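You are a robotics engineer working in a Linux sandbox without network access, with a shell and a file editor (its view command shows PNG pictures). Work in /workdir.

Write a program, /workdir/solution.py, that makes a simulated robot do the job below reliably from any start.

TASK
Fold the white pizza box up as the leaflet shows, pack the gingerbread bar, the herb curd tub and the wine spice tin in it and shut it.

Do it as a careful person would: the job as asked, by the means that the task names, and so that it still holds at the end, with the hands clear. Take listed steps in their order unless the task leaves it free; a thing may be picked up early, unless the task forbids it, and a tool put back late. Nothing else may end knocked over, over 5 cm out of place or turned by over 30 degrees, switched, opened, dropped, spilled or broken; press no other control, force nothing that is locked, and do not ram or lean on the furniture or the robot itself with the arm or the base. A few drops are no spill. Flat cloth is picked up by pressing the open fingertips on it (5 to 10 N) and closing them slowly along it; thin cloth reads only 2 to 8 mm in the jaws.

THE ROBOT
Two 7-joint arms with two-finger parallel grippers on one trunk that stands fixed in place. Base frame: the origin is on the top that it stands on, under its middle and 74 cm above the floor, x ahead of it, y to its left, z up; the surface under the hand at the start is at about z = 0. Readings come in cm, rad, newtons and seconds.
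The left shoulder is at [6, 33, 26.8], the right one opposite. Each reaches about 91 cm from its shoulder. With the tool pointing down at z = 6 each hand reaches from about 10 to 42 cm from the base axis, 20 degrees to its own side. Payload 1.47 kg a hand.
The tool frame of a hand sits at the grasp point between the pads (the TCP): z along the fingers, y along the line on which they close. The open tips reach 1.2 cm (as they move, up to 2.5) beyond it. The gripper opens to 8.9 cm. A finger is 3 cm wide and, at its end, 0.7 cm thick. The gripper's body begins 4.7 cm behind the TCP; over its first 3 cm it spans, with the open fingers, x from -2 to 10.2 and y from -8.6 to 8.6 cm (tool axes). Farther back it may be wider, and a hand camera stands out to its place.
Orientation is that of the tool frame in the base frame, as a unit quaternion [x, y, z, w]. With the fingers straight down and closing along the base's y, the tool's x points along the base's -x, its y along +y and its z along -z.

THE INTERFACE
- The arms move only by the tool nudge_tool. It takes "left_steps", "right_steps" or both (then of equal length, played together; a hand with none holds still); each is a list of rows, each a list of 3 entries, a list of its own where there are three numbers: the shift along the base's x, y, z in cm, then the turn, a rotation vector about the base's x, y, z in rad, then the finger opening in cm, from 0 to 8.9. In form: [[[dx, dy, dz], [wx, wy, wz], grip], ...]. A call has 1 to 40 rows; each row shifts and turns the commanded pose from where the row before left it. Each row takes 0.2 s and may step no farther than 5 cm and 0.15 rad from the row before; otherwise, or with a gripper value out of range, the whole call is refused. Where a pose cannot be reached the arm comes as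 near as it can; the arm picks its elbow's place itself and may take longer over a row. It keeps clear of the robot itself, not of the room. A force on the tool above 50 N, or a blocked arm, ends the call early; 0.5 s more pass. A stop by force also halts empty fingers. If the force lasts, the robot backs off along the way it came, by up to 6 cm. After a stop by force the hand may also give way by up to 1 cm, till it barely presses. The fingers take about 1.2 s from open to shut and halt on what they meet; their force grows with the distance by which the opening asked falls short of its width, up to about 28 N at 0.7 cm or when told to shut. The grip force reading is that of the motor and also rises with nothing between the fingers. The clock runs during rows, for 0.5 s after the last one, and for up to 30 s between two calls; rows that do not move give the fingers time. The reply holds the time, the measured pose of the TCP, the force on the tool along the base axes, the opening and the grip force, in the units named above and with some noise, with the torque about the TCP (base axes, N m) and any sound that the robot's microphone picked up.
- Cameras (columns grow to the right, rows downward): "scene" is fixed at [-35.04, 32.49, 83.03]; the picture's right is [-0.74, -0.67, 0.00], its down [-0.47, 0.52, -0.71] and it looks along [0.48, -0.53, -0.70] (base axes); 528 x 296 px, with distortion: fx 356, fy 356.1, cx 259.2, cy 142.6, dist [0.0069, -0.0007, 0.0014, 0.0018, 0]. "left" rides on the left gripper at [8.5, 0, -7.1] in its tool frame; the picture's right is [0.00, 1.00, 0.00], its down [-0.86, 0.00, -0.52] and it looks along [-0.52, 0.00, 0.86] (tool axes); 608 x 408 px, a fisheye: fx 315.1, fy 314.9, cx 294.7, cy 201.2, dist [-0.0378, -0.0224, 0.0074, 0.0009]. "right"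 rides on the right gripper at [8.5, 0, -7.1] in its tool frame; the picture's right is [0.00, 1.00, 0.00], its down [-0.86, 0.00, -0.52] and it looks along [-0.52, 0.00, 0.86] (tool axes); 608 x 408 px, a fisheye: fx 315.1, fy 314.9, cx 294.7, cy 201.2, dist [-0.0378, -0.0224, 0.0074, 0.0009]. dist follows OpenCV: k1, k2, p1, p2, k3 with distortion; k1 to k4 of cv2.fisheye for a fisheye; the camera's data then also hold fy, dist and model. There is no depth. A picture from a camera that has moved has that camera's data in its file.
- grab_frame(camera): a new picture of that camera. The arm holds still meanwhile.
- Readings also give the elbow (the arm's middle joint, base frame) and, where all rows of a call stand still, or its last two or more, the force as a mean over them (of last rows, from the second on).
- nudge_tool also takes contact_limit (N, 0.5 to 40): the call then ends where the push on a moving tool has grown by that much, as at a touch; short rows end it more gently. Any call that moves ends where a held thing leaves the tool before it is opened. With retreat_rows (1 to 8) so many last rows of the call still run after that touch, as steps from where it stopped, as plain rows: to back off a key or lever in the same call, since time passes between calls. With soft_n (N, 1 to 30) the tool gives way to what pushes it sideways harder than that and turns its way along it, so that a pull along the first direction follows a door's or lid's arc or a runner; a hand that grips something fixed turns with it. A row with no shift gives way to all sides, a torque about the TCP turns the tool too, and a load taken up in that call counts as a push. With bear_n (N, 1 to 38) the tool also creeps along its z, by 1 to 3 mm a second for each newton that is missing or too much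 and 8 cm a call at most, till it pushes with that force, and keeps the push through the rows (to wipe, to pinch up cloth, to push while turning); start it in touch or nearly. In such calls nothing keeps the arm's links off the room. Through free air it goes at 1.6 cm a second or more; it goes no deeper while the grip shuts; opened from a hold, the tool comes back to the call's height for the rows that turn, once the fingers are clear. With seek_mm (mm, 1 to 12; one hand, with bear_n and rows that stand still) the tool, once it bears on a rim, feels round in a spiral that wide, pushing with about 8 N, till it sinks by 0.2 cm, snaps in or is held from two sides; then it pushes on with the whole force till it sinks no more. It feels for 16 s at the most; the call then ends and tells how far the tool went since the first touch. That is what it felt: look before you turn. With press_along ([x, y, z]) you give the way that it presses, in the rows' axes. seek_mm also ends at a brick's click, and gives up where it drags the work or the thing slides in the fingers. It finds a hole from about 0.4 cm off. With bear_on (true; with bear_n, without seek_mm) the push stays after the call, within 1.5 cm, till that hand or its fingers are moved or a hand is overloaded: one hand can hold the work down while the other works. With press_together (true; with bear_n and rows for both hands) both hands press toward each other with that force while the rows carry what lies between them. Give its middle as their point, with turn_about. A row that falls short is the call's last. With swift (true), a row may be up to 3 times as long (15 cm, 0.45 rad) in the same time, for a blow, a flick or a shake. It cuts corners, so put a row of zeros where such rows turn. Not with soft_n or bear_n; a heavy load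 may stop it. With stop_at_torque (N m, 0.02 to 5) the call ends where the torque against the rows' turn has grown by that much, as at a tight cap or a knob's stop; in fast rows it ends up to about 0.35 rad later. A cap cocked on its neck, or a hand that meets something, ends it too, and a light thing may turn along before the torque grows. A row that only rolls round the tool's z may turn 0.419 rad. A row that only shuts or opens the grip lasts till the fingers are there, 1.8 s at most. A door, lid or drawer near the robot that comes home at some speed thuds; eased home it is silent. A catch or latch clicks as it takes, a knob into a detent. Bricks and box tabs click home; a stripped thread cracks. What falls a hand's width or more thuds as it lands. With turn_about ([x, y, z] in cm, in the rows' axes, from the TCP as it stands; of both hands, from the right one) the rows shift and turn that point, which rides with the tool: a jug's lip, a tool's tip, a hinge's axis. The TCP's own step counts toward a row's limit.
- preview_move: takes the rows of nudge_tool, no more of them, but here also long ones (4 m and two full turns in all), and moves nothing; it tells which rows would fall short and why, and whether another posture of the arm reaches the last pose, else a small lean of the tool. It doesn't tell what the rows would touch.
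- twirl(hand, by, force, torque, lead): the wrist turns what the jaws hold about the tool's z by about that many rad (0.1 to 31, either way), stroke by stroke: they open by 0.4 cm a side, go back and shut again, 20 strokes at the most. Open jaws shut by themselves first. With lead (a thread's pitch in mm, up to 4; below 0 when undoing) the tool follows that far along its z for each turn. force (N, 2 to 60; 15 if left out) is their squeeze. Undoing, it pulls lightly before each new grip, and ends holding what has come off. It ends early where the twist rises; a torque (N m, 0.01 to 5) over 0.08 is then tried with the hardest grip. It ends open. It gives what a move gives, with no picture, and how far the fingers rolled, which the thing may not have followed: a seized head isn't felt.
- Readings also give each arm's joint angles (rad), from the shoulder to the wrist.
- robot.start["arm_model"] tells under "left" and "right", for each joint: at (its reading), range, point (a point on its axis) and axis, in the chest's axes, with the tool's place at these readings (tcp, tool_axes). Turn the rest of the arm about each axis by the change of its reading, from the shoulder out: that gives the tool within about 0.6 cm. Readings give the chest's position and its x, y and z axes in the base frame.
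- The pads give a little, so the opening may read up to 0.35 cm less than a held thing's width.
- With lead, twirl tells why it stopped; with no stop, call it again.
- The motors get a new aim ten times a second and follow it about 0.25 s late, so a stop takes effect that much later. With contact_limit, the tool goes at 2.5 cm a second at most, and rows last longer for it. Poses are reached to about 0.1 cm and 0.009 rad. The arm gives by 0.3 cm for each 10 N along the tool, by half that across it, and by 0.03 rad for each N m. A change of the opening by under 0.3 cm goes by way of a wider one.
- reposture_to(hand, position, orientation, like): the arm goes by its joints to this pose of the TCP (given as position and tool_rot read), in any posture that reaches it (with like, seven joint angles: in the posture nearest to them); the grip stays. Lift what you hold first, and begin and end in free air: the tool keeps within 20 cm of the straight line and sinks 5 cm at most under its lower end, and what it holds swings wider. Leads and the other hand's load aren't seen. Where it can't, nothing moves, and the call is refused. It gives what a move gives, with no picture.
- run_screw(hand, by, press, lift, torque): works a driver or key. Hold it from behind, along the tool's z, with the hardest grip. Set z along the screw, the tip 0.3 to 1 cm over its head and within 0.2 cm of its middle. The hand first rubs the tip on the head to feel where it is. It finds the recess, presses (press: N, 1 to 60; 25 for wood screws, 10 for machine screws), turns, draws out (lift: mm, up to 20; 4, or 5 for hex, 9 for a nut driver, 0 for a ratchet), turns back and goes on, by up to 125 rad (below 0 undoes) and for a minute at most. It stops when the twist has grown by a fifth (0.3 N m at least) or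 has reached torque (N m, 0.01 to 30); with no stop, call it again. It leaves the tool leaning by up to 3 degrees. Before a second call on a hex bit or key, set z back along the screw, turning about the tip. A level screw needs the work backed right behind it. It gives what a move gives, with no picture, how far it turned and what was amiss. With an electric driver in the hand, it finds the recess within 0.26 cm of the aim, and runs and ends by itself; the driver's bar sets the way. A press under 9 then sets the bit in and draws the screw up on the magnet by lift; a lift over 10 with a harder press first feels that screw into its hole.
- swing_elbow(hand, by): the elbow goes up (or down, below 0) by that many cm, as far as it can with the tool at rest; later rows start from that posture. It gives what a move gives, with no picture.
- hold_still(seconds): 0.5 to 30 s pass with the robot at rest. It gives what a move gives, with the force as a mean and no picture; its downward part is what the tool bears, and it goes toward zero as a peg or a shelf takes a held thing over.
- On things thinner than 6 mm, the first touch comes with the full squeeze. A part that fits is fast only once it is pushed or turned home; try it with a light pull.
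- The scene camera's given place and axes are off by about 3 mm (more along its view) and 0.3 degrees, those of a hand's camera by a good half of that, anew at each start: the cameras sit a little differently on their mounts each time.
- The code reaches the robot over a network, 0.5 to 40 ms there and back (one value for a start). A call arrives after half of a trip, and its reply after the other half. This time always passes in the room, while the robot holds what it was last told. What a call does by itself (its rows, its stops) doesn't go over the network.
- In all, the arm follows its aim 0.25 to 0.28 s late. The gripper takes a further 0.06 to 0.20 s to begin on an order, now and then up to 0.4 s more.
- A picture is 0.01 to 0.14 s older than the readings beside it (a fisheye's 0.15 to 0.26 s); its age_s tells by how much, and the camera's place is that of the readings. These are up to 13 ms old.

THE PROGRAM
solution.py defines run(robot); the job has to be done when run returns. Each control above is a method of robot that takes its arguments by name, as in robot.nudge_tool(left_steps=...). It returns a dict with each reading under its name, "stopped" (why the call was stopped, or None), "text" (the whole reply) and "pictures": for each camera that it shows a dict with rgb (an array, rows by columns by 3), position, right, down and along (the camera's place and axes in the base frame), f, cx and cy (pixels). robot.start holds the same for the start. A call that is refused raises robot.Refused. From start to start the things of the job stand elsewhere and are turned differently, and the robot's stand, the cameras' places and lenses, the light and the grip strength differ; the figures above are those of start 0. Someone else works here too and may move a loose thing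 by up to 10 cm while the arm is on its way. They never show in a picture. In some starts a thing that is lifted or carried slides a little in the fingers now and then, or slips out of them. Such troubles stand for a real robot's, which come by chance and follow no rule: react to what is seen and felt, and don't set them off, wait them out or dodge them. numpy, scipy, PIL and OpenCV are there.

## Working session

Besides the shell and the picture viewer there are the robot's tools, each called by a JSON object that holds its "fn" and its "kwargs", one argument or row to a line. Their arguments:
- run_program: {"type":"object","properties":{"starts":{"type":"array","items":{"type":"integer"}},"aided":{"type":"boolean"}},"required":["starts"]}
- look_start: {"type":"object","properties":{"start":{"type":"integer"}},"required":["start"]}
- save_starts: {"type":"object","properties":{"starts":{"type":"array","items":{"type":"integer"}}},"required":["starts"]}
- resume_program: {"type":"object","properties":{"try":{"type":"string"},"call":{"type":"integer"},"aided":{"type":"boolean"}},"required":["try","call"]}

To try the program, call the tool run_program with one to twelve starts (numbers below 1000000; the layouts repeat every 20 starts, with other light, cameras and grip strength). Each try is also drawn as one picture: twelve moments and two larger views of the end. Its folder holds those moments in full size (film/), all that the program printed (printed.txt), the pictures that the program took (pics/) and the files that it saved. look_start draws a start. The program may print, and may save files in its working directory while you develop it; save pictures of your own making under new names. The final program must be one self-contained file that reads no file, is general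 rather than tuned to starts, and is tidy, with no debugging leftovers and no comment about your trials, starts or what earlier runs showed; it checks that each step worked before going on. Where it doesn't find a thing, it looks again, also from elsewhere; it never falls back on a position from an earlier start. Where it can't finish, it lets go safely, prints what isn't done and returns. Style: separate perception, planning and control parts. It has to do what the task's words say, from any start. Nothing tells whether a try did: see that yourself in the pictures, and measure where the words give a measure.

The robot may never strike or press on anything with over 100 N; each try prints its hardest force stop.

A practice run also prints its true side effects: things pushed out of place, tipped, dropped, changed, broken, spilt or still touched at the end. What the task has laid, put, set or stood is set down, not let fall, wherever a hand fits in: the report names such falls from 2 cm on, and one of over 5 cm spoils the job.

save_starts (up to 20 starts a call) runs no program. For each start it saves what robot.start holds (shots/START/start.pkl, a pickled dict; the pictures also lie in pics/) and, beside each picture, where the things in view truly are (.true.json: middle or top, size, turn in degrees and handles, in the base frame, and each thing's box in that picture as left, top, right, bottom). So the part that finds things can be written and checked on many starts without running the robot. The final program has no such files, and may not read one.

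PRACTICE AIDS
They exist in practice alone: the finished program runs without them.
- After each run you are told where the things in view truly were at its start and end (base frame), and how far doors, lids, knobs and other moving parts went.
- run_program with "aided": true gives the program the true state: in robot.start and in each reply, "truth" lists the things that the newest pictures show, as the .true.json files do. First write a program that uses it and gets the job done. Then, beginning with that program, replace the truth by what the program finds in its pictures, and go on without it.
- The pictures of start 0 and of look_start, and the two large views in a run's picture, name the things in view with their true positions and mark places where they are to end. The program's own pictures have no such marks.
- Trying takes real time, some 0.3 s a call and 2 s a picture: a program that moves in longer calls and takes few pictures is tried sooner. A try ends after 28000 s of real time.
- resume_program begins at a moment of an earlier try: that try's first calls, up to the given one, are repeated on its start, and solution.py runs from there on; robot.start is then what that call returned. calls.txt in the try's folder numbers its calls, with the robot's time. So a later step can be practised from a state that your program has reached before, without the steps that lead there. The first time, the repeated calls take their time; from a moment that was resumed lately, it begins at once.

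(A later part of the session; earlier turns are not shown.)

```bash
cd /workdir; cat src/60*.py
```

```text
# ======================================================================================
# Control
# ======================================================================================

GIVE = 0.07  # cm that an arm yields sideways for each newton


class Slipped(Trouble):
    """What a hand carried has left its fingers."""


class Hands:
    """Sends paths to the robot and keeps its latest readings and commanded poses."""

    ROWS_PER_CALL = 40

    def __init__(self, robot):
        self.robot = robot
        self.reading = robot.start
        self.aim = {hand: Way(self.pose(hand), self.width(hand)) for hand in HANDS}
        self.carrying = None
        self.clicks = 0

    def pose(self, hand):
        rotation = Rotation.from_quat(self.reading[hand + "_tool_rot"]).as_matrix()
        return pose(rotation, self.reading[hand + "_position"])

    def joints(self, hand):
        return np.array(self.reading[hand + "_joint angles"])

    def force(self, hand):
        return np.array(self.reading[hand + "_ft_force"])

    def width(self, hand):
        return float(np.clip(self.reading[hand + "_width"], 0, 8.9))

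    def shoulder(self, hand):
        return np.add(self.robot.start["chest position"], self.robot.start["arm_model"][hand]["point"][0])

    def rest(self):
        """Waits until no picture can be older than the last move."""
        self.reading = self.robot.hold_still(seconds=0.5)

    def picture(self, camera):
        return self.robot.grab_frame(camera=camera)["pictures"][camera]

    def move(self, paths, step=3.0, settle=0, **options):
        """Leads one hand or both through lists of ways, in rows of at most step cm."""
        rows = self._rows(paths, step, settle)
        for _ in range(4):
            rows = self._play(rows, options)
            if not rows:
                return
        raise Trouble("a move was stopped again and again")

    def touch(self, hand, way, force):
        """Goes toward a way until the hand meets something, and tells whether it did."""
        self._send(self._rows({hand: [way]}, 0.25, 0)[:self.ROWS_PER_CALL], contact_limit=force)
        return bool(self.reading["stopped"])

    def reposture(self, hand, joints, goal):
        """Takes a hand to a pose by its joints, and tells whether the robot could."""
        try:
            self.reading = self.robot.reposture_to(
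                hand=hand, position=goal[:3, 3].tolist(), like=joints.tolist(),
                orientation=Rotation.from_matrix(goal[:3, :3]).as_quat().tolist())
        except self.robot.Refused:
            return False
        self._resync(HANDS if self.reading["stopped"] else [hand])
        if self.reading["stopped"]:
            raise Trouble(self.reading["stopped"])
        return True

    def _rows(self, paths, step, settle):
        """Cuts paths into rows, each a way for each hand, with the hands in step."""
        now, rows = {hand: self.aim[hand] for hand in paths}, []
        for index in range(max(map(len, paths.values()))):
            goal = {hand: path[min(index, len(path) - 1)] for hand, path in paths.items()}
            gaps = [difference(now[hand].pose, goal[hand].pose) for hand in paths]
            count = int(max(max(length(d) / step, length(turn) / 0.12) for d, turn in gaps)) + 1
            poses = {hand: between(now[hand].pose, goal[hand].pose, count) for hand in paths}
            rows += [{hand: Way(poses[hand][k], goal[hand].grip) for hand in paths}
                     for k in range(count)]
            now = goal
        return rows + [now] * settle

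    def _play(self, rows, options):
        """Plays rows, and returns those that are left after a harmless stop."""
        for first in range(0, len(rows), self.ROWS_PER_CALL):
            aims = dict(self.aim)
            self._send(rows[first:first + self.ROWS_PER_CALL], **options)
            stop = self.reading["stopped"]
            if not stop:
                continue
            if "held thing left" not in stop:
                raise Trouble(stop)
            if self.carrying and f"{self.carrying} hand" in stop:
                raise Slipped("the load slipped out of the fingers")
            done = re.search(r"row (\d+)", self.reading["text"])
            rest = [{**aims, **row} for row in rows[first + (int(done[1]) - 1 if done else 0):]]
            return self._rows({hand: [way] for hand, way in rest[0].items()}, 0.5, 0) + rest[1:]
        return []

    def _send(self, rows, **options):
        steps = {}
        for hand in rows[0]:
            ways = [self.aim[hand]] + [row[hand] for row in rows]
            steps[hand + "_steps"] = [
                [part.tolist() for part in difference(a.pose, b.pose)] + [float(b.grip)]
                for a, b in zip(ways, ways[1:])]
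        self.reading = self.robot.nudge_tool(**steps, **options)
        self.aim.update(rows[-1])
        self.clicks += self.reading["text"].count("click")
        short = "out of reach" in self.reading["text"]
        if self.reading["stopped"]:
            self._resync(HANDS)
        elif short or "bear_n" in options:
            self._resync(rows[0])
        if short:
            raise Trouble("an arm could not reach its pose")

    def _resync(self, hands):
        for hand in hands:
            self.aim[hand] = Way(self.pose(hand), self.aim[hand].grip)


class Pilot:
    """Takes the hands through free air, one at a time."""

    def __init__(self, hands, router):
        self.hands, self.router, self.arms = hands, router, router.arms

    def balls(self, hand):
        return self.arms[hand].balls(self.hands.joints(hand), self.hands.width(hand))

    def routes(self, hand, goal):
        return self.router.routes(hand, self.hands.joints(hand), self.hands.aim[hand], goal, self.balls(other(hand)))

    def go(self, hand, goal):
        """Goes to a way, and first sends the other hand aside if that is in the way."""
        offset, turn = difference(self.hands.aim[hand].pose, goal.pose)
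        if length(offset) > 0.3 or length(turn) > 0.02:
            routes = self.routes(hand, goal)
            if routes[0].cost > CLASH / 2 and self.hands.pose(other(hand))[2, 3] > 30:
                self._follow(other(hand), self.routes(other(hand), self.aside(other(hand))))
                routes = self.routes(hand, goal)
            self._follow(hand, routes)
        self._straight(hand, goal)

    def aside(self, hand):
        return self.router.viewpoint(hand, self.arms[hand].shoulder * (0, 0.5, 0) + 24 * X, self.balls(other(hand)))

    def _follow(self, hand, routes):
        for route in routes[:8]:
            if route.cost > 3 * CLASH:
                break
            self._straight(hand, route.lift)
            if self.hands.reposture(hand, route.joints, route.drop.pose):
                return
        raise Trouble(f"there is no free way for the {hand} hand")

    def _straight(self, hand, goal):
        aim = self.hands.aim[hand]
        if length(difference(aim.pose, goal.pose)[0]) > 0.3:
            self.hands.move({hand: [goal]})
        elif aim.grip != goal.grip:
            self.hands.move({hand: [aim.opened(goal.grip)]})

    def let_go(self):
        """Frees both hands from whatever they touch, and draws them back along their fingers."""
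        for hand in HANDS:
            way = Way(self.hands.pose(hand), self.hands.aim[hand].grip)
            if way.pose[2, 3] > 32:
                continue
            if self.hands.width(hand) > way.grip + 0.15:
                way = way.opened(min(self.hands.width(hand) + 2, 8.9))
                self.hands.move({hand: [way]}, settle=4)
            self.hands.move({hand: [way.backed(7)]}, step=1)


class Work:
    """The actions on the box. Each begins and ends with the hands hovering at their motions.

    An action raises Trouble where it cannot go on, and tells whether the result felt right.
    """

    def __init__(self, hands, world):
        self.hands, self.world = hands, world

    def move(self, paths, step=3.0, settle=0, **options):
        frame = self.world.box.frame
        self.hands.move({hand: [way.carried(frame) for way in path] for hand, path in paths.items()},
                        step, settle, **options)

    def force(self, hand):
        return self.hands.force(hand) @ self.world.box.frame[:3, :3]

    def way(self, hand):
        return self.hands.aim[hand].carried(np.linalg.inv(self.world.box.frame))

    def approach(self, hand, way):
        self.move({hand: [way]}, step=0.5, contact_limit=10)

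    def withdraw(self, *roles):
        self.move({hand: [motion.keys[0].opened(self.hands.aim[hand].grip)] for hand, motion in roles}, step=1.5)

    def hold(self, hand, press, force, brace=None):
        """Presses the card down; braced, the fingers lean against a push that is to come."""
        self.approach(hand, press.contact.shifted(0.5 * Z))
        inward = apply(np.linalg.inv(self.world.box.frame), self.hands.shoulder(hand)[None])[0]
        inward = unit((inward - press.contact.pose[:3, 3]) * (1, 1, 0))
        depth = force / 55
        for _ in range(5):
            self.move({hand: [press.contact.shifted(depth * (0.3 * inward - Z))]}, step=0.12, settle=2)
            felt = self.force(hand)
            if felt[2] > 0.87 * force:
                break
            depth += min((force - felt[2]) / 35, 0.5)
        else:
            raise Trouble("the holding hand finds nothing to press on")
        if brace is not None:
            self.move({hand: [self.way(hand).shifted(GIVE * (felt @ brace + 7) * brace)]}, settle=2)

    def pinch(self, hand, way, thickest):
        self.approach(hand, way.opened(self.hands.aim[hand].grip))
        self.move({hand: [way]})
        if not 0.12 < self.hands.width(hand) < thickest:
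            raise Trouble("the fingers did not close on the card")

    def unpinch(self, hand, opening):
        self.move({hand: [self.way(hand).opened(opening)]})

    def slide(self, slide):
        """Takes the box through the slide's places."""
        frames = on_table(slide.places)
        if len(slide.cast) == 1:
            (hand, grip), = slide.cast
            self.pinch(hand, grip.grasp, 0.6)
            self.hands.move({hand: [grip.grasp.carried(frame) for frame in frames]}, step=1.5)
            self.world.box = Box(slide.places[-1], self.world.box.angles)
            self.unpinch(hand, 3)
        else:
            self.move({hand: [press.contact.shifted(0.4 * Z)] for hand, press in slide.cast}, 0.5, contact_limit=10)
            self.move({hand: [press.contact.shifted(-0.2 * Z)] for hand, press in slide.cast}, 0.1, settle=2)
            self._drag(slide.cast, frames)
            self.world.box = Box(slide.places[-1], self.world.box.angles)
        self.hands.move({hand: [self.hands.aim[hand].shifted(7 * Z)] for hand, _ in slide.cast})

    def _drag(self, cast, frames):
        for first in range(1, len(frames), 6):
            self.hands.move({hand: [press.contact.carried(frame).at_height(self.hands.aim[hand].pose[2, 3])
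                                    for frame in frames[first:first + 6]] for hand, press in cast}, 0.7, bear_n=9)

    def peel(self, worker, helper):
        hand, peel = worker
        self.hold(*helper, 2.2 * peel.push, peel.outward)
        self.move({hand: peel.lift(*self._seat(hand, peel))})
        lifted = length(self.force(hand)) > 3
        self.move({hand: peel.leave() + peel.keys[-1:]})
        self.withdraw(helper)
        return lifted

    def _seat(self, hand, peel):
        """Feels for the pose in which the pad pushes on the edge, just off the table."""
        self.approach(hand, peel.at(peel.start, 0.5, peel.grip))
        for up in np.arange(0.03, -0.6, -0.07):
            self.move({hand: [peel.at(peel.start, up, peel.grip)]}, step=0.15, settle=2)
            if self.force(hand)[2] > 1.5:
                break
        up += self.force(hand)[2] / 35 + 0.1
        out = peel.reach - 0.6 * GIVE * peel.push
        for _ in range(8):
            self.move({hand: [peel.at(out, up, peel.grip)]}, step=0.3, settle=2)
            felt = self.force(hand)
            missing = peel.push - felt @ peel.outward
            if felt[2] > 2:
                up += (felt[2] - 0.7) / 45
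            elif abs(missing) > 2:
                out -= GIVE * missing
            else:
                return out, up
            if out < peel.reach - 2.2:
                break
        raise Trouble("the finger does not find the edge of the card")

    def fold_side(self, worker, helper):
        hand, fold = worker
        self.hold(*helper, 31, fold.outward)
        self.approach(hand, fold.rise[0])
        self.move({hand: fold.rise}, step=0.6, settle=2)
        angle = 158
        while 2 < (felt := length(self.force(hand))) < 21 and angle < 200:
            angle += np.clip(0.6 * (23 - felt), 2, 7)
            self.move({hand: [fold.face(angle)]}, step=0.2, settle=2)
        self.move({hand: [fold.face(a) for a in (160, 140, 125, 110, 95, 80)] + fold.keys[-1:]}, step=1)
        self.withdraw(helper)
        return felt > 2

    def fold_ear(self, worker, helper):
        hand, ear = worker
        self.hold(*helper, 12)
        self.approach(hand, ear.swing[0])
        self.move({hand: ear.swing}, step=1, settle=2)
        folded = length(self.force(hand)) > 1
        self.move({hand: ear.release + ear.keys[-1:]}, step=1.5)
        self.withdraw(helper)
        return folded

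    def roll_front(self, worker, helper):
        hand, roll = worker
        self.hold(*helper, 24)
        self.approach(hand, roll.rise[0])
        self.move({hand: roll.rise + roll.roll}, step=0.6)
        clicks = self.hands.clicks
        for way in roll.shove:
            self.move({hand: [way]}, step=0.3, settle=2)
            if length(self.force(hand)) > 22:
                break
        self.move({hand: roll.leave + [roll.on_rim(0, 7)]}, step=1)
        self.move({hand: [roll.on_rim(0, 5.7), roll.on_rim(0, 4.8)]}, step=0.5, settle=2)
        self.move({hand: roll.keys[-1:]})
        self.withdraw(helper)
        return self.hands.clicks > clicks

    def lift_lid(self, worker, helper):
        (hand, grip), (holder, tray) = worker, helper
        self.pinch(holder, tray.grasp, 1.4)
        self.move({holder: [tilted(tray.grasp, tilt) for tilt in np.linspace(0, tray.TILT, 5)]}, settle=2)
        self.pinch(hand, grip.grasp, 0.6)
        lowering = stages((tray.TILT, 0, *grip.capture), (0, -0.8, *grip.stances[0]), 8)
        self.move({holder: [tilted(tray.grasp, tilt) for tilt, *_ in lowering],
                   hand: [tilted(grip.at(stance, slack), tilt) for tilt, slack, *stance in lowering]})
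        self.unpinch(holder, 3.5)
        self.move({holder: [tray.above, tray.above.opened(0), tray.press.contact.backed(7)]})
        self.hold(holder, tray.press, 22)
        self._bend(hand, grip, grip.stances, -0.8)
        self.withdraw((holder, tray.press))
        return True

    def bend_lid(self, worker, helper):
        hand, grip = worker
        self.hold(*helper, 22)
        self.pinch(hand, grip.grasp, 0.6)
        self._bend(hand, grip, [grip.capture, *grip.stances], 0.0)
        self.withdraw(helper)
        return True

    def _bend(self, hand, grip, stances, slack):
        """Leads the pinched flap through stances, giving way to any pull along the lid."""
        for start, end in zip(stances, stances[1:]):
            self.move({hand: [grip.at(stance, slack) for stance in stages(start, end, 6)]}, settle=2)
            slack += GIVE * self.force(hand) @ slope(end[0] + end[1])
            if self.hands.width(hand) < 0.12:
                raise Trouble("the flap has slipped out of the fingers")
        self.unpinch(hand, 4)
        self.move({hand: grip.keys[-1:]})

    def fold_wing(self, worker, helper):
        hand, wing = worker
        self.hold(*helper, 15)
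        self.pinch(hand, wing.grasp, 0.6)
        self.move({hand: wing.roll}, settle=2)
        held = self.hands.width(hand) > 0.12
        self.move({hand: wing.release})
        self.unpinch(hand, 2.5)
        self.move({hand: wing.keys[-1:]})
        self.withdraw(helper)
        return held

    def lower_lid(self, *pegs):
        self.move({hand: [peg.beside] for hand, peg in pegs}, step=0.5, contact_limit=10)
        self.move({hand: [peg.at(peg.start)] for hand, peg in pegs}, step=0.5, settle=2)
        stances = [pegs[0][1].start, *WingPeg.STANCES]
        for start, end in zip(stances, stances[1:]):
            self.move({hand: [peg.at(stance) for stance in stages(start, end, 5)] for hand, peg in pegs}, settle=2)
            if blocked := max(self.force(hand)[2] for hand, _ in pegs) > 12:
                break
        self.move({hand: [peg.at(end, 9.8)] for hand, peg in pegs}, step=0.5, settle=2)
        self.move({hand: [peg.at(end, 9.8).shifted(7 * Z)] for hand, peg in pegs})
        return not blocked

    def tuck_flap(self, worker, helper):
        (hand, guide), (presser, lid) = worker, helper
        self.move({presser: [lid.at(lid.ajar, 1), lid.at(22)]}, step=0.4, settle=2)
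        self.approach(hand, guide.at(22, 25, 0.6))
        self.move({hand: [guide.at(22, droop) for droop in range(35, 86, 10)]}, step=0.5, settle=2)
        for angles in ((20, 18, 16), (14, 12, 10)):
            self.move({presser: [lid.at(ajar) for ajar in angles],
                       hand: [guide.at(ajar, 88) for ajar in angles]}, settle=2)
            if blocked := self.force(presser)[2] > 15:
                break
        away = self.way(hand).shifted(-2.8 * Y)
        self.move({hand: [away, away.shifted(7 * Z - 2 * Y)]}, step=1)
        self.move({presser: lid.keys[-1:]}, step=1)
        return not blocked

    def press_lid(self, worker):
        hand, lid = worker
        for ajar in (8, 4, 0):
            self.move({hand: [lid.at(ajar, 0.1)]}, step=0.5, settle=2)
            if blocked := self.force(hand)[2] > 12:
                break
        self.withdraw(worker)
        return not blocked

    def take(self, good, carry):
        """Grips a good that stands right under the open fingers."""
        hand = carry.hand
        self.hands.move({hand: [carry.grasp.opened(self.hands.aim[hand].grip)]}, step=0.5, contact_limit=8)
        self.hands.move({hand: [carry.grasp.opened(0)]}, settle=2)
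        if abs(self.hands.width(hand) - good.width) > 0.6:
            raise Trouble(f"the fingers did not close on the {good.name}")

    def bring(self, good, carry):
        """Carries the gripped good, sets it down by touch and lets go of it."""
        hand = self.hands.carrying = carry.hand
        try:
            self.hands.move({hand: carry.path}, step=2)
            if self.hands.width(hand) < good.width - 0.8:
                raise Slipped(f"the {good.name} is no longer in the fingers")
            self.hands.touch(hand, carry.release.shifted(-0.3 * Z).opened(0), 3)
        finally:
            self.hands.carrying = None
        way = self.hands.aim[hand].opened(good.width + 0.8)
        self.hands.move({hand: [way]}, settle=2)
        self.hands.move({hand: [way.shifted(7 * Z)]}, step=1.5)
```

```bash
cd /workdir; cat src/70*.py; cat dev/plan1.py dev/l.sh dev/m.sh dev/mont.py dev/layouts.py dev/viz.py
```

```text
# ======================================================================================
# The job
# ======================================================================================

class Lookout:
    """Takes pictures and keeps the world up to date with them."""

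    def __init__(self, hands, pilot, world):
        self.hands, self.pilot, self.world = hands, pilot, world

    def views(self, pictures):
        parts = [self.pilot.balls(hand) for hand in HANDS] + [self.world.room.stand_balls()]
        centres, radii = (np.concatenate(part) for part in zip(*parts))
        return [View(picture, (centres, radii + 0.4)) for picture in pictures]

    def snap(self, cameras):
        self.hands.rest()
        return self.views([self.hands.picture(camera) for camera in cameras])

    def view_from_above(self, target):
        """Both hands go where they see a target from their own sides."""
        pilot = self.pilot
        first = max(HANDS, key=lambda hand: self.hands.pose(hand)[2, 3])
        if self.hands.pose(first)[2, 3] > 32 > self.hands.pose(other(first))[2, 3]:
            first = other(first)
        for hand in (first, other(first)):
            pilot.go(hand, pilot.router.viewpoint(hand, target, pilot.balls(other(hand))))
        return self.snap([*HANDS, "scene"])

    def survey(self):
        """Finds the table, the leaflet, the flat blank and the goods."""
        room, hands = self.world.room, self.hands
        room.table = find_table(self.views(hands.robot.start["pictures"].values()))
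        hands.move({hand: [hands.aim[hand].at_height(max(35, hands.pose(hand)[2, 3])).opened(0)] for hand in HANDS})
        for hand in sorted(HANDS, key=lambda hand: abs(hands.pose(hand)[1, 3])):
            self.pilot.go(hand, self.pilot.router.viewpoint(hand, 24 * X, self.pilot.balls(other(hand))))
        views = []
        for target in (24 * X, 30 * X + 10 * Y, 30 * X - 10 * Y):
            views += self.view_from_above(target)
            room.leaflet = find_leaflet(views, room)
            if room.leaflet is not None:
                break
        else:
            raise Trouble("the leaflet is not to be seen")
        self.spot_goods(views)
        self.world.box = find_box(views, room, Box(np.zeros(3), dict.fromkeys(PANELS, 0.0)), self.world.clutter())
        self.inspect()
        for good in GOODS.values():
            if good.name not in self.world.loose:
                self.search(good)

    def inspect(self, outcomes=({},), doubts=()):
        """Measures the box from above; it may have any of the folds in outcomes."""
        world, room = self.world, self.world.room
        guesses = [world.box.folded(outcome) for outcome in outcomes]
        for offset in (0 * X, 6 * X + 6 * Y, -6 * Y):
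            middle = apply(guesses[0].frame, guesses[0].outline()).mean(0) * (1, 1, 0)
            views = self.view_from_above(middle + offset)
            self.spot_goods(views)
            box = refit_box(views[:2], room, guesses, dict(doubts), world.clutter())
            if not fits(views[:2], room, box.solids(), world.clutter()):
                guesses = [find_box(views, room, guess, world.clutter()) for guess in guesses]
                box = refit_box(views[:2], room, guesses, dict(doubts), world.clutter())
            if fits(views[:2], room, box.solids(), world.clutter()):
                world.box = box
                return views
        raise Trouble("the box does not look as it should")

    def confirm_box(self):
        """Makes sure, with the hands over it, that the box has stayed where it was."""
        world = self.world
        seen = refit_box(self.snap([*HANDS, "scene"]), world.room, [world.box], {}, world.clutter())
        offset = seen.place - world.box.place
        if length(offset[:2]) > 1.0 or abs(offset[2]) > 3:
            raise Trouble("the box has been moved")

    def spot_goods(self, views):
        for good in GOODS.values():
            if good not in self.world.packed:
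                last = self.world.loose.get(good.name)
                corners = self.world.room.table if last is None else (last[:2] - 12, last[:2] + 12)
                place = find_good(views, good, *corners)
                if place is not None:
                    self.world.loose[good.name] = place

    def search(self, good):
        """Looks for a good all over the table."""
        self.world.loose.pop(good.name, None)
        for x, y in ((24, 0), (26, 28), (26, -28), (12, 12), (12, -40), (40, 0), (40, 40), (40, -45)):
            self.spot_goods(self.view_from_above(vec(x, y, 0)))
            if good.name in self.world.loose:
                return
        raise Trouble(f"the {good.name} is not to be found")


class Job:
    """Does the leaflet's tasks in their order, and packs the goods before the last one."""

    TRIES = 6

    def __init__(self, robot):
        self.hands = Hands(robot)
        arms = {hand: Arm(robot.start["arm_model"][hand], np.array(robot.start["chest position"])) for hand in HANDS}
        self.world = World(Room(None, [arm.shoulder for arm in arms.values()]))
        clearance = Clearance(self.world, arms)
        self.stager, self.router = Stager(clearance), Router(clearance)
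        self.pilot, self.work = Pilot(self.hands, self.router), Work(self.hands, self.world)
        self.lookout = Lookout(self.hands, self.pilot, self.world)
        self.tasks = [*FOLDING, CLOSING]

    def undone(self):
        names = [task.name for task in self.tasks]
        packing = [f"packing the {good.name}" for good in GOODS.values() if good not in self.world.packed]
        return names[:-1] + packing + names[-1:]

    def run(self):
        self.lookout.survey()
        while self.tasks:
            if self.tasks[0] is CLOSING:
                for good in GOODS.values():
                    self.pack(good)
            self.achieve(self.tasks[0])
            self.tasks.pop(0)

    def achieve(self, task):
        for _ in range(self.TRIES):
            step = task.next_step(self.world.box)
            later = foreseen(self.world.box.folded(step.outcomes[0]), self.tasks)
            if self.attempt(step, later) and task.done(self.world.box):
                return
        raise Trouble(f"{task.name} does not succeed")

    def attempt(self, step, later):
        """Does a step and looks at the result; tells whether it felt right."""
        outcomes, doubts, felt_right = [{}], {}, False
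        try:
            cast = self.stage(step, later).cast
            self.hover(cast)
            outcomes, doubts = step.outcomes, step.doubts
            felt_right = getattr(self.work, step.action)(*cast)
        except Trouble as trouble:
            print(f"Could not {step.name}: {trouble}.")
            self.pilot.let_go()
        self.lookout.inspect(outcomes, doubts)
        return felt_right

    def stage(self, step, later):
        """Clears the goods away and slides the box until a step can be done, and gives its plan."""
        slides = 0
        for _ in range(8):
            plan = self.stager.plan(step, later, slides == 0)
            if plan.cost > CLASH and slides in (1, 2):
                plan = self.stager.plan(step, later, True)
            if plan.cost > 2 * CLASH:
                break
            if plan.in_the_way:
                self.park(plan.in_the_way[0], plan.balls)
            elif plan.slide:
                self.hover(plan.slide.cast)
                self.work.slide(plan.slide)
                slides += 1
            else:
                return plan
            self.lookout.inspect()
        raise Trouble("there is no room for it")

    def hover(self, cast):
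        for hand, motion in reversed(cast):
            self.pilot.go(hand, motion.keys[0].carried(self.world.box.frame))
        self.lookout.confirm_box()

    def park(self, good, needed):
        goals = [spot + yaw * Z for spot in self.router.parking_spots(good, needed) for yaw in (0, 90, 180, 270)]
        self.transfer(good, goals, 0.0)

    def pack(self, good):
        for _ in range(self.TRIES):
            try:
                picks = self.router.picks(good)
                pitches = {pick.pitch for pick in picks if pick.hand == picks[0].hand and pick.cost < picks[0].cost + 2}
                self.stage(berth_step(good, picks[0].hand, pitches), foreseen(self.world.box, self.tasks))
                self.transfer(good, [self.world.berth_of(good) + turn * Z for turn in (0, 180)], CARD)
            except Trouble as trouble:
                print(f"Could not pack the {good.name}: {trouble}.")
                self.pilot.let_go()
            self.lookout.inspect()
            if good.name in self.world.loose and length((self.world.loose[good.name] - self.world.berth_of(good))[:2]) < 1.2:
                del self.world.loose[good.name]
                self.world.packed.append(good)
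                return
        raise Trouble(f"the {good.name} does not get into the box")

    def transfer(self, good, goals, floor):
        """Carries a good to the handiest of some places, after a close look at it."""
        world, pilot = self.world, self.pilot
        picks = self.router.picks(good)
        picks = [pick for pick in picks[:12] if pick.cost < picks[0].cost + 3]
        for _ in range(3):
            carry = self.router.carry(good, picks, goals, floor, {hand: pilot.balls(other(hand)) for hand in HANDS})
            pilot.go(carry.hand, carry.grasp.shifted(7 * Z).opened(good.width + 2.5))
            last = world.loose[good.name]
            place = find_good(self.lookout.snap([carry.hand]), good, last[:2] - 5, last[:2] + 5)
            if place is None:
                self.lookout.search(good)
                raise Trouble("it has been moved")
            world.loose[good.name] = place
            break
        self.work.take(good, carry)
        self.work.bring(good, carry)
        world.loose[good.name] = goals[0]


def run(robot):
    job = Job(robot)
    try:
        job.run()
    except (Trouble, robot.Refused) as trouble:
        print(f"Stopped, as {trouble}. Not done: {', '.join(job.undone())}.")
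        job.pilot.let_go()
import sys,glob,time; sys.path.insert(0,'dev')
exec(''.join(open(f).read() for f in sorted(glob.glob('src/[0-5]*.py'))))
from layouts import L
np.set_printoptions(precision=1,suppress=True,linewidth=200)
def setup(s):
    T,d=L(s); arms={h:Arm(d['arm_model'][h],vec(0,0,26.8)) for h in HANDS}
    room=Room(None,[a.shoulder for a in arms.values()])
    B=[arms[h].balls(np.array(d[h+'_joint angles']),8.9) for h in HANDS]
    b=np.concatenate([b[0] for b in B]),np.concatenate([b[1] for b in B])
    room.table=find_table([View(p,b) for p in d['pictures'].values()])
    pl=lambda n:vec(*T[n]['centre'][:2],T[n]['yaw'])
    room.leaflet=pl('leaflet'); w=World(room); p=pl('white pizza box'); p[2]%=360
    w.box=Box(p,dict.fromkeys(PANELS,0)); w.loose={n:pl(n) for n in GOODS}
    return w,arms,d
def desc(m):
    k=m.keys[1] if len(m.keys)>1 else m.keys[0]
    return '%s tip%s cam%s'%(type(m).__name__,apply(k.pose,np.array([[0,0,2.4]]))[0],k.pose[:3,0])
def explain(C,step,cast,place,box):
    f=on_table(place); room=C.world.room; shapes=[box.folded(s) for s in step.shapes]
    print(' ',step.name,place,'lying',[round(float(C.lying(s,f)[0]),1) for s in shapes])
    B=[]
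    for h,m in cast:
        q,ok=C.arms[h].solve(f@np.array([k.pose for k in m.keys])); b=C.arms[h].balls(q,[k.grip for k in m.keys]); c=C.strain(q)+C.in_room(h,b); B.append(merged(b))
        g=lambda fn,sl=slice(None):(fn(b[0][:,sl])-b[1][sl]).min()
        cs,rs=swept(m.keys); gg=np.min([s.gap(cs,m.touches)-rs for s in shapes],0)
        print('   ',h,desc(m),'own %.1f box %.1f(k%d b%d)'%(m.cost,gg.min(),*divmod(gg.argmin(),20)),'c',c,'leaf %.1f mast %.1f ped %.1f tab %.1f'%(g(room.leaflet_gap),g(room.mast_gap),g(room.pedestal_gap,Arm.BEFORE_ELBOW),g(lambda p:p[...,2],Arm.BEHIND_FINGERS)),'j5',q[:,4],'j6',q[:,5],'j7',q[:,6],'' if ok.all() else 'UNREACH')
    if len(B)==2:
        D=length(B[0][0][:,None]-B[1][0])-np.add.outer(B[0][1],B[1][1]); i,j=np.unravel_index(D.argmin(),D.shape)
        print('    hands %.1f arms %.1f'%(ball_gap(*[swept(m.keys) for _,m in cast]),D.min()),divmod(i,31),divmod(j,31))

def explain_slide(C,sl,box):
    print('  slide %.1f'%sl.cost,sl.places[[0,6,12]],'lying',C.lying(box,on_table(sl.places))[0])
    for k in (0,6,12): explain(C,Step('slide',0,0,[{}],0,0),sl.cast,sl.places[k],box)
def main(starts,thr=99):
  for s in starts:
    w,arms,d=setup(s); C=Clearance(w,arms); S=Stager(C); out=[]; t0=time.time()
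    tasks=FOLDING+[CLOSING]
    while True:
        seq=foreseen(w.box,tasks)
        if not seq: break
        st=seq[0][0]
        if st.action=='lower_lid': w.loose={}
        p=S.plan(st,seq[1:],True)
        for g in p.in_the_way: del w.loose[g.name]
        if p.slide:
            if p.slide.cost>thr: explain_slide(C,p.slide,w.box)
            w.box=Box(p.slide.places[-1],w.box.angles)
        c=p.cost-(p.slide.cost if p.slide else 0)
        if c>thr: explain(C,st,p.cast,w.box.place,w.box)
        out.append('%s%s%s %.1f%s'%(('>%d,%d,%d(%.1f) '%(*w.box.place,p.slide.cost) if p.slide else ''),st.action[:1]+st.action[-4:],p.cast[0][0][0].upper(),c,''.join(' !'+g.name[:3] for g in p.in_the_way)))
        w.box=w.box.folded(st.outcomes[0])
    print(s,'%.0fs'%(time.time()-t0),'|'.join(out),flush=True)
if __name__=='__main__': main(eval(sys.argv[1]),*map(float,sys.argv[2:]))
#!/bin/bash
d=$(ls -d /workdir/runs/* | tail -1); [ -n "$1" ] && d=$(ls -d /workdir/runs/$(printf %03d $1)_*)
echo $d; cat $(find $d -name log.txt) | cut -c1-${2:-200} | sed 's/  */ /g; s/\[ /[/g'; tail -20 $d/printed.txt
#!/bin/bash
cd /workdir; python3 dev/mont.py $(ls runs | tail -1 | cut -c1-3 | sed 's/^0*//') "$@"
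import sys,cv2,numpy as np,glob,os
# usage: mont.py run scale cols names...
run=glob.glob('/workdir/runs/%03d_*'%int(sys.argv[1]))[0]; sc=float(sys.argv[2]); cols=int(sys.argv[3])
fs=[f for f in sorted(glob.glob(run+'/pics/*.png')) if not os.path.basename(f).startswith('000')]
if len(sys.argv)>4:
    if sys.argv[4]=='film': fs=sorted(glob.glob(run+'/film/*.png')); sel=sys.argv[5:]
    elif sys.argv[4]=='own': fs=sorted(f for f in glob.glob(run+'/*.png')+glob.glob(run+'/*/*.png') if '/pics/' not in f and '/film' not in f); sel=sys.argv[5:]
    else: sel=sys.argv[4:]
    if sel: fs=[fs[int(i)] for i in sel]
ims=[]
for f in fs:
    im=cv2.imread(f)
    if f.endswith(('_left.png','_right.png')) and '/pics/' in f: im=cv2.rotate(im,cv2.ROTATE_180)
    im=cv2.resize(im,None,fx=sc,fy=sc,interpolation=cv2.INTER_CUBIC if sc>1 else cv2.INTER_AREA)
    cv2.putText(im,os.path.basename(f)[:-4],(4,16),0,.5,(0,255,255),1); ims.append(im)
h=max(i.shape[0] for i in ims); w=max(i.shape[1] for i in ims)
ims=[cv2.copyMakeBorder(i,0,h-i.shape[0],0,w-i.shape[1],0) for i in ims]
while len(ims)%cols: ims.append(np.zeros_like(ims[0]))
cv2.imwrite('/workdir/tmp/a.png',np.vstack([np.hstack(ims[i:i+cols]) for i in range(0,len(ims),cols)]))
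print(len(fs),'pictures')
import json,pickle,numpy as np,cv2
half=[(0,-18.7),(2.6,-18.7),(2.6,-19),(6.2,-19),(6.2,-18.7),(7.5,-18.7),(7.8,-14.2),(8.3,-13.5),(8.4,-14),(11.8,-14),(12.8,-12.2),(12.95,-8.35),(12.95,8.35),(12.8,12.2),(11.8,14),(8.4,14),(7.75,14.2),(8.95,15),(10.05,16),(10.85,17),(11.65,18.5),(11.65,27.7),(7.75,29.1),(7.15,29.75),(6,33.7),(0,33.7)]
out=np.array(half+[(-x,y) for x,y in half[::-1]])
def L(s):
    T={}
    for c in ('scene','left','right'):
        for t in json.load(open(f'shots/{s}/pics/000_{c}.true.json'))['things']: T[t['name']]=t
    return T,pickle.load(open(f'shots/{s}/start.pkl','rb'))
if __name__=='__main__':
  ims=[]
  for s in range(20):
    T,d=L(s); k=3.2
    im=np.full((230,400,3),255,np.uint8)
    px=lambda P:np.int32(np.c_[(55-np.atleast_2d(P)[:,1])*k,(60-np.atleast_2d(P)[:,0])*k])
    def put(P,t,col):
        a=np.radians(t['yaw']); R=np.array([[np.cos(a),-np.sin(a)],[np.sin(a),np.cos(a)]])
        cv2.polylines(im,[px(np.array(P)@R.T+t['centre'][:2])],True,col,1,cv2.LINE_AA)
    rc=lambda t:np.array([(1,1),(1,-1),(-1,-1),(-1,1)])*np.array(t['size'][:2])/2
    for n,t in T.items():
        if n=='white pizza box': put(out,t,(0,0,0)); put(rc(t),t,(128,128,128))
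        elif n in('leaflet','gingerbread bar'): put(rc(t),t,(200,0,0) if n=='leaflet' else (0,90,160))
        elif n in('herb curd tub','wine spice tin'): cv2.circle(im,tuple(map(int,px(t['centre'][:2])[0])),int(2.7*k),(0,160,0) if 'herb' in n else (0,0,200),-1)
        elif 'size' in t and 'inside' not in n: print(s,n,t)
    for c,r in (((0,0),5),((6,33),6.5),((6,-33),6.5)): cv2.circle(im,tuple(map(int,px(c)[0])),int(r*k),(90,90,90),-1)
    for h in('left','right'): cv2.drawMarker(im,tuple(map(int,px(d[h+'_position'][:2])[0])),(200,0,200),cv2.MARKER_CROSS,8)
    cv2.putText(im,str(s),(4,16),0,.6,(0,0,0),1); cv2.rectangle(im,(0,0),(399,229),(200,200,200)); ims.append(im)
    print(s,[ (n[:4],t['centre'][:2],t['yaw']) for n,t in T.items() if 'centre' in t and 'size' in t], d['pictures']['scene']['position'])
  cv2.imwrite('tmp/a.png',np.vstack([np.hstack(ims[i:i+4]) for i in range(0,20,4)]))
import cv2,numpy as np,json
def load(path):
    d=json.load(open(path+'.json')); d['rgb']=cv2.imread(path+'.png')[...,::-1].copy(); return d
def project(c,P):
    P=np.asarray(P,float); d=P-np.array(c['position'])
    x=d@np.array(c['right']); y=d@np.array(c['down']); z=d@np.array(c['along'])
    k=c['dist']
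    if c['model']=='fisheye':
        r=np.hypot(x,y)+1e-9; th=np.arctan2(r,z); t2=th*th
        s=th*(1+t2*(k[0]+t2*(k[1]+t2*(k[2]+t2*k[3]))))/r
        u,v=x*s,y*s
    else:
        u,v=x/z,y/z; r2=u*u+v*v; s=1+r2*(k[0]+r2*(k[1]+r2*k[4]))
        u,v=u*s+2*k[2]*u*v+k[3]*(r2+2*u*u), v*s+k[2]*(r2+2*v*v)+2*k[3]*u*v
    return np.stack([c['f']*u+c['cx'],c['fy']*v+c['cy']],-1)
def rect(c,o,ex,ey,xr,yr,ppc):
    X,Y=np.meshgrid(np.arange(xr[0],xr[1],1/ppc),np.arange(yr[0],yr[1],1/ppc))
    uv=project(c,np.array(o)+X[...,None]*np.array(ex)+Y[...,None]*np.array(ey)).astype(np.float32)
    return cv2.remap(c['rgb'],uv[...,0],uv[...,1],cv2.INTER_CUBIC)
```

```bash
cd /workdir; ls runs | tail -5; ls runs/053*/; head -5 runs/053*/calls.txt; tail -3 runs/053*/calls.txt; nproc; free -g
```

```text
054_start13
054_start16
054_start2
054_start4
054_start9
all.txt
calls.txt
film
film.png
log.txt
pics
printed.txt
solution.py
1 1.1 s nudge_tool
2 3.1 s nudge_tool
3 7.2 s reposture_to
4 11.9 s reposture_to
5 11.9 s grab_frame
341 604.4 s hold_still
342 604.4 s grab_frame
343 604.4 s grab_frame
2
               total        used        free      shared  buff/cache   available
Mem:               3           0           3           0           0           3
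Swap:              0           0           0
```

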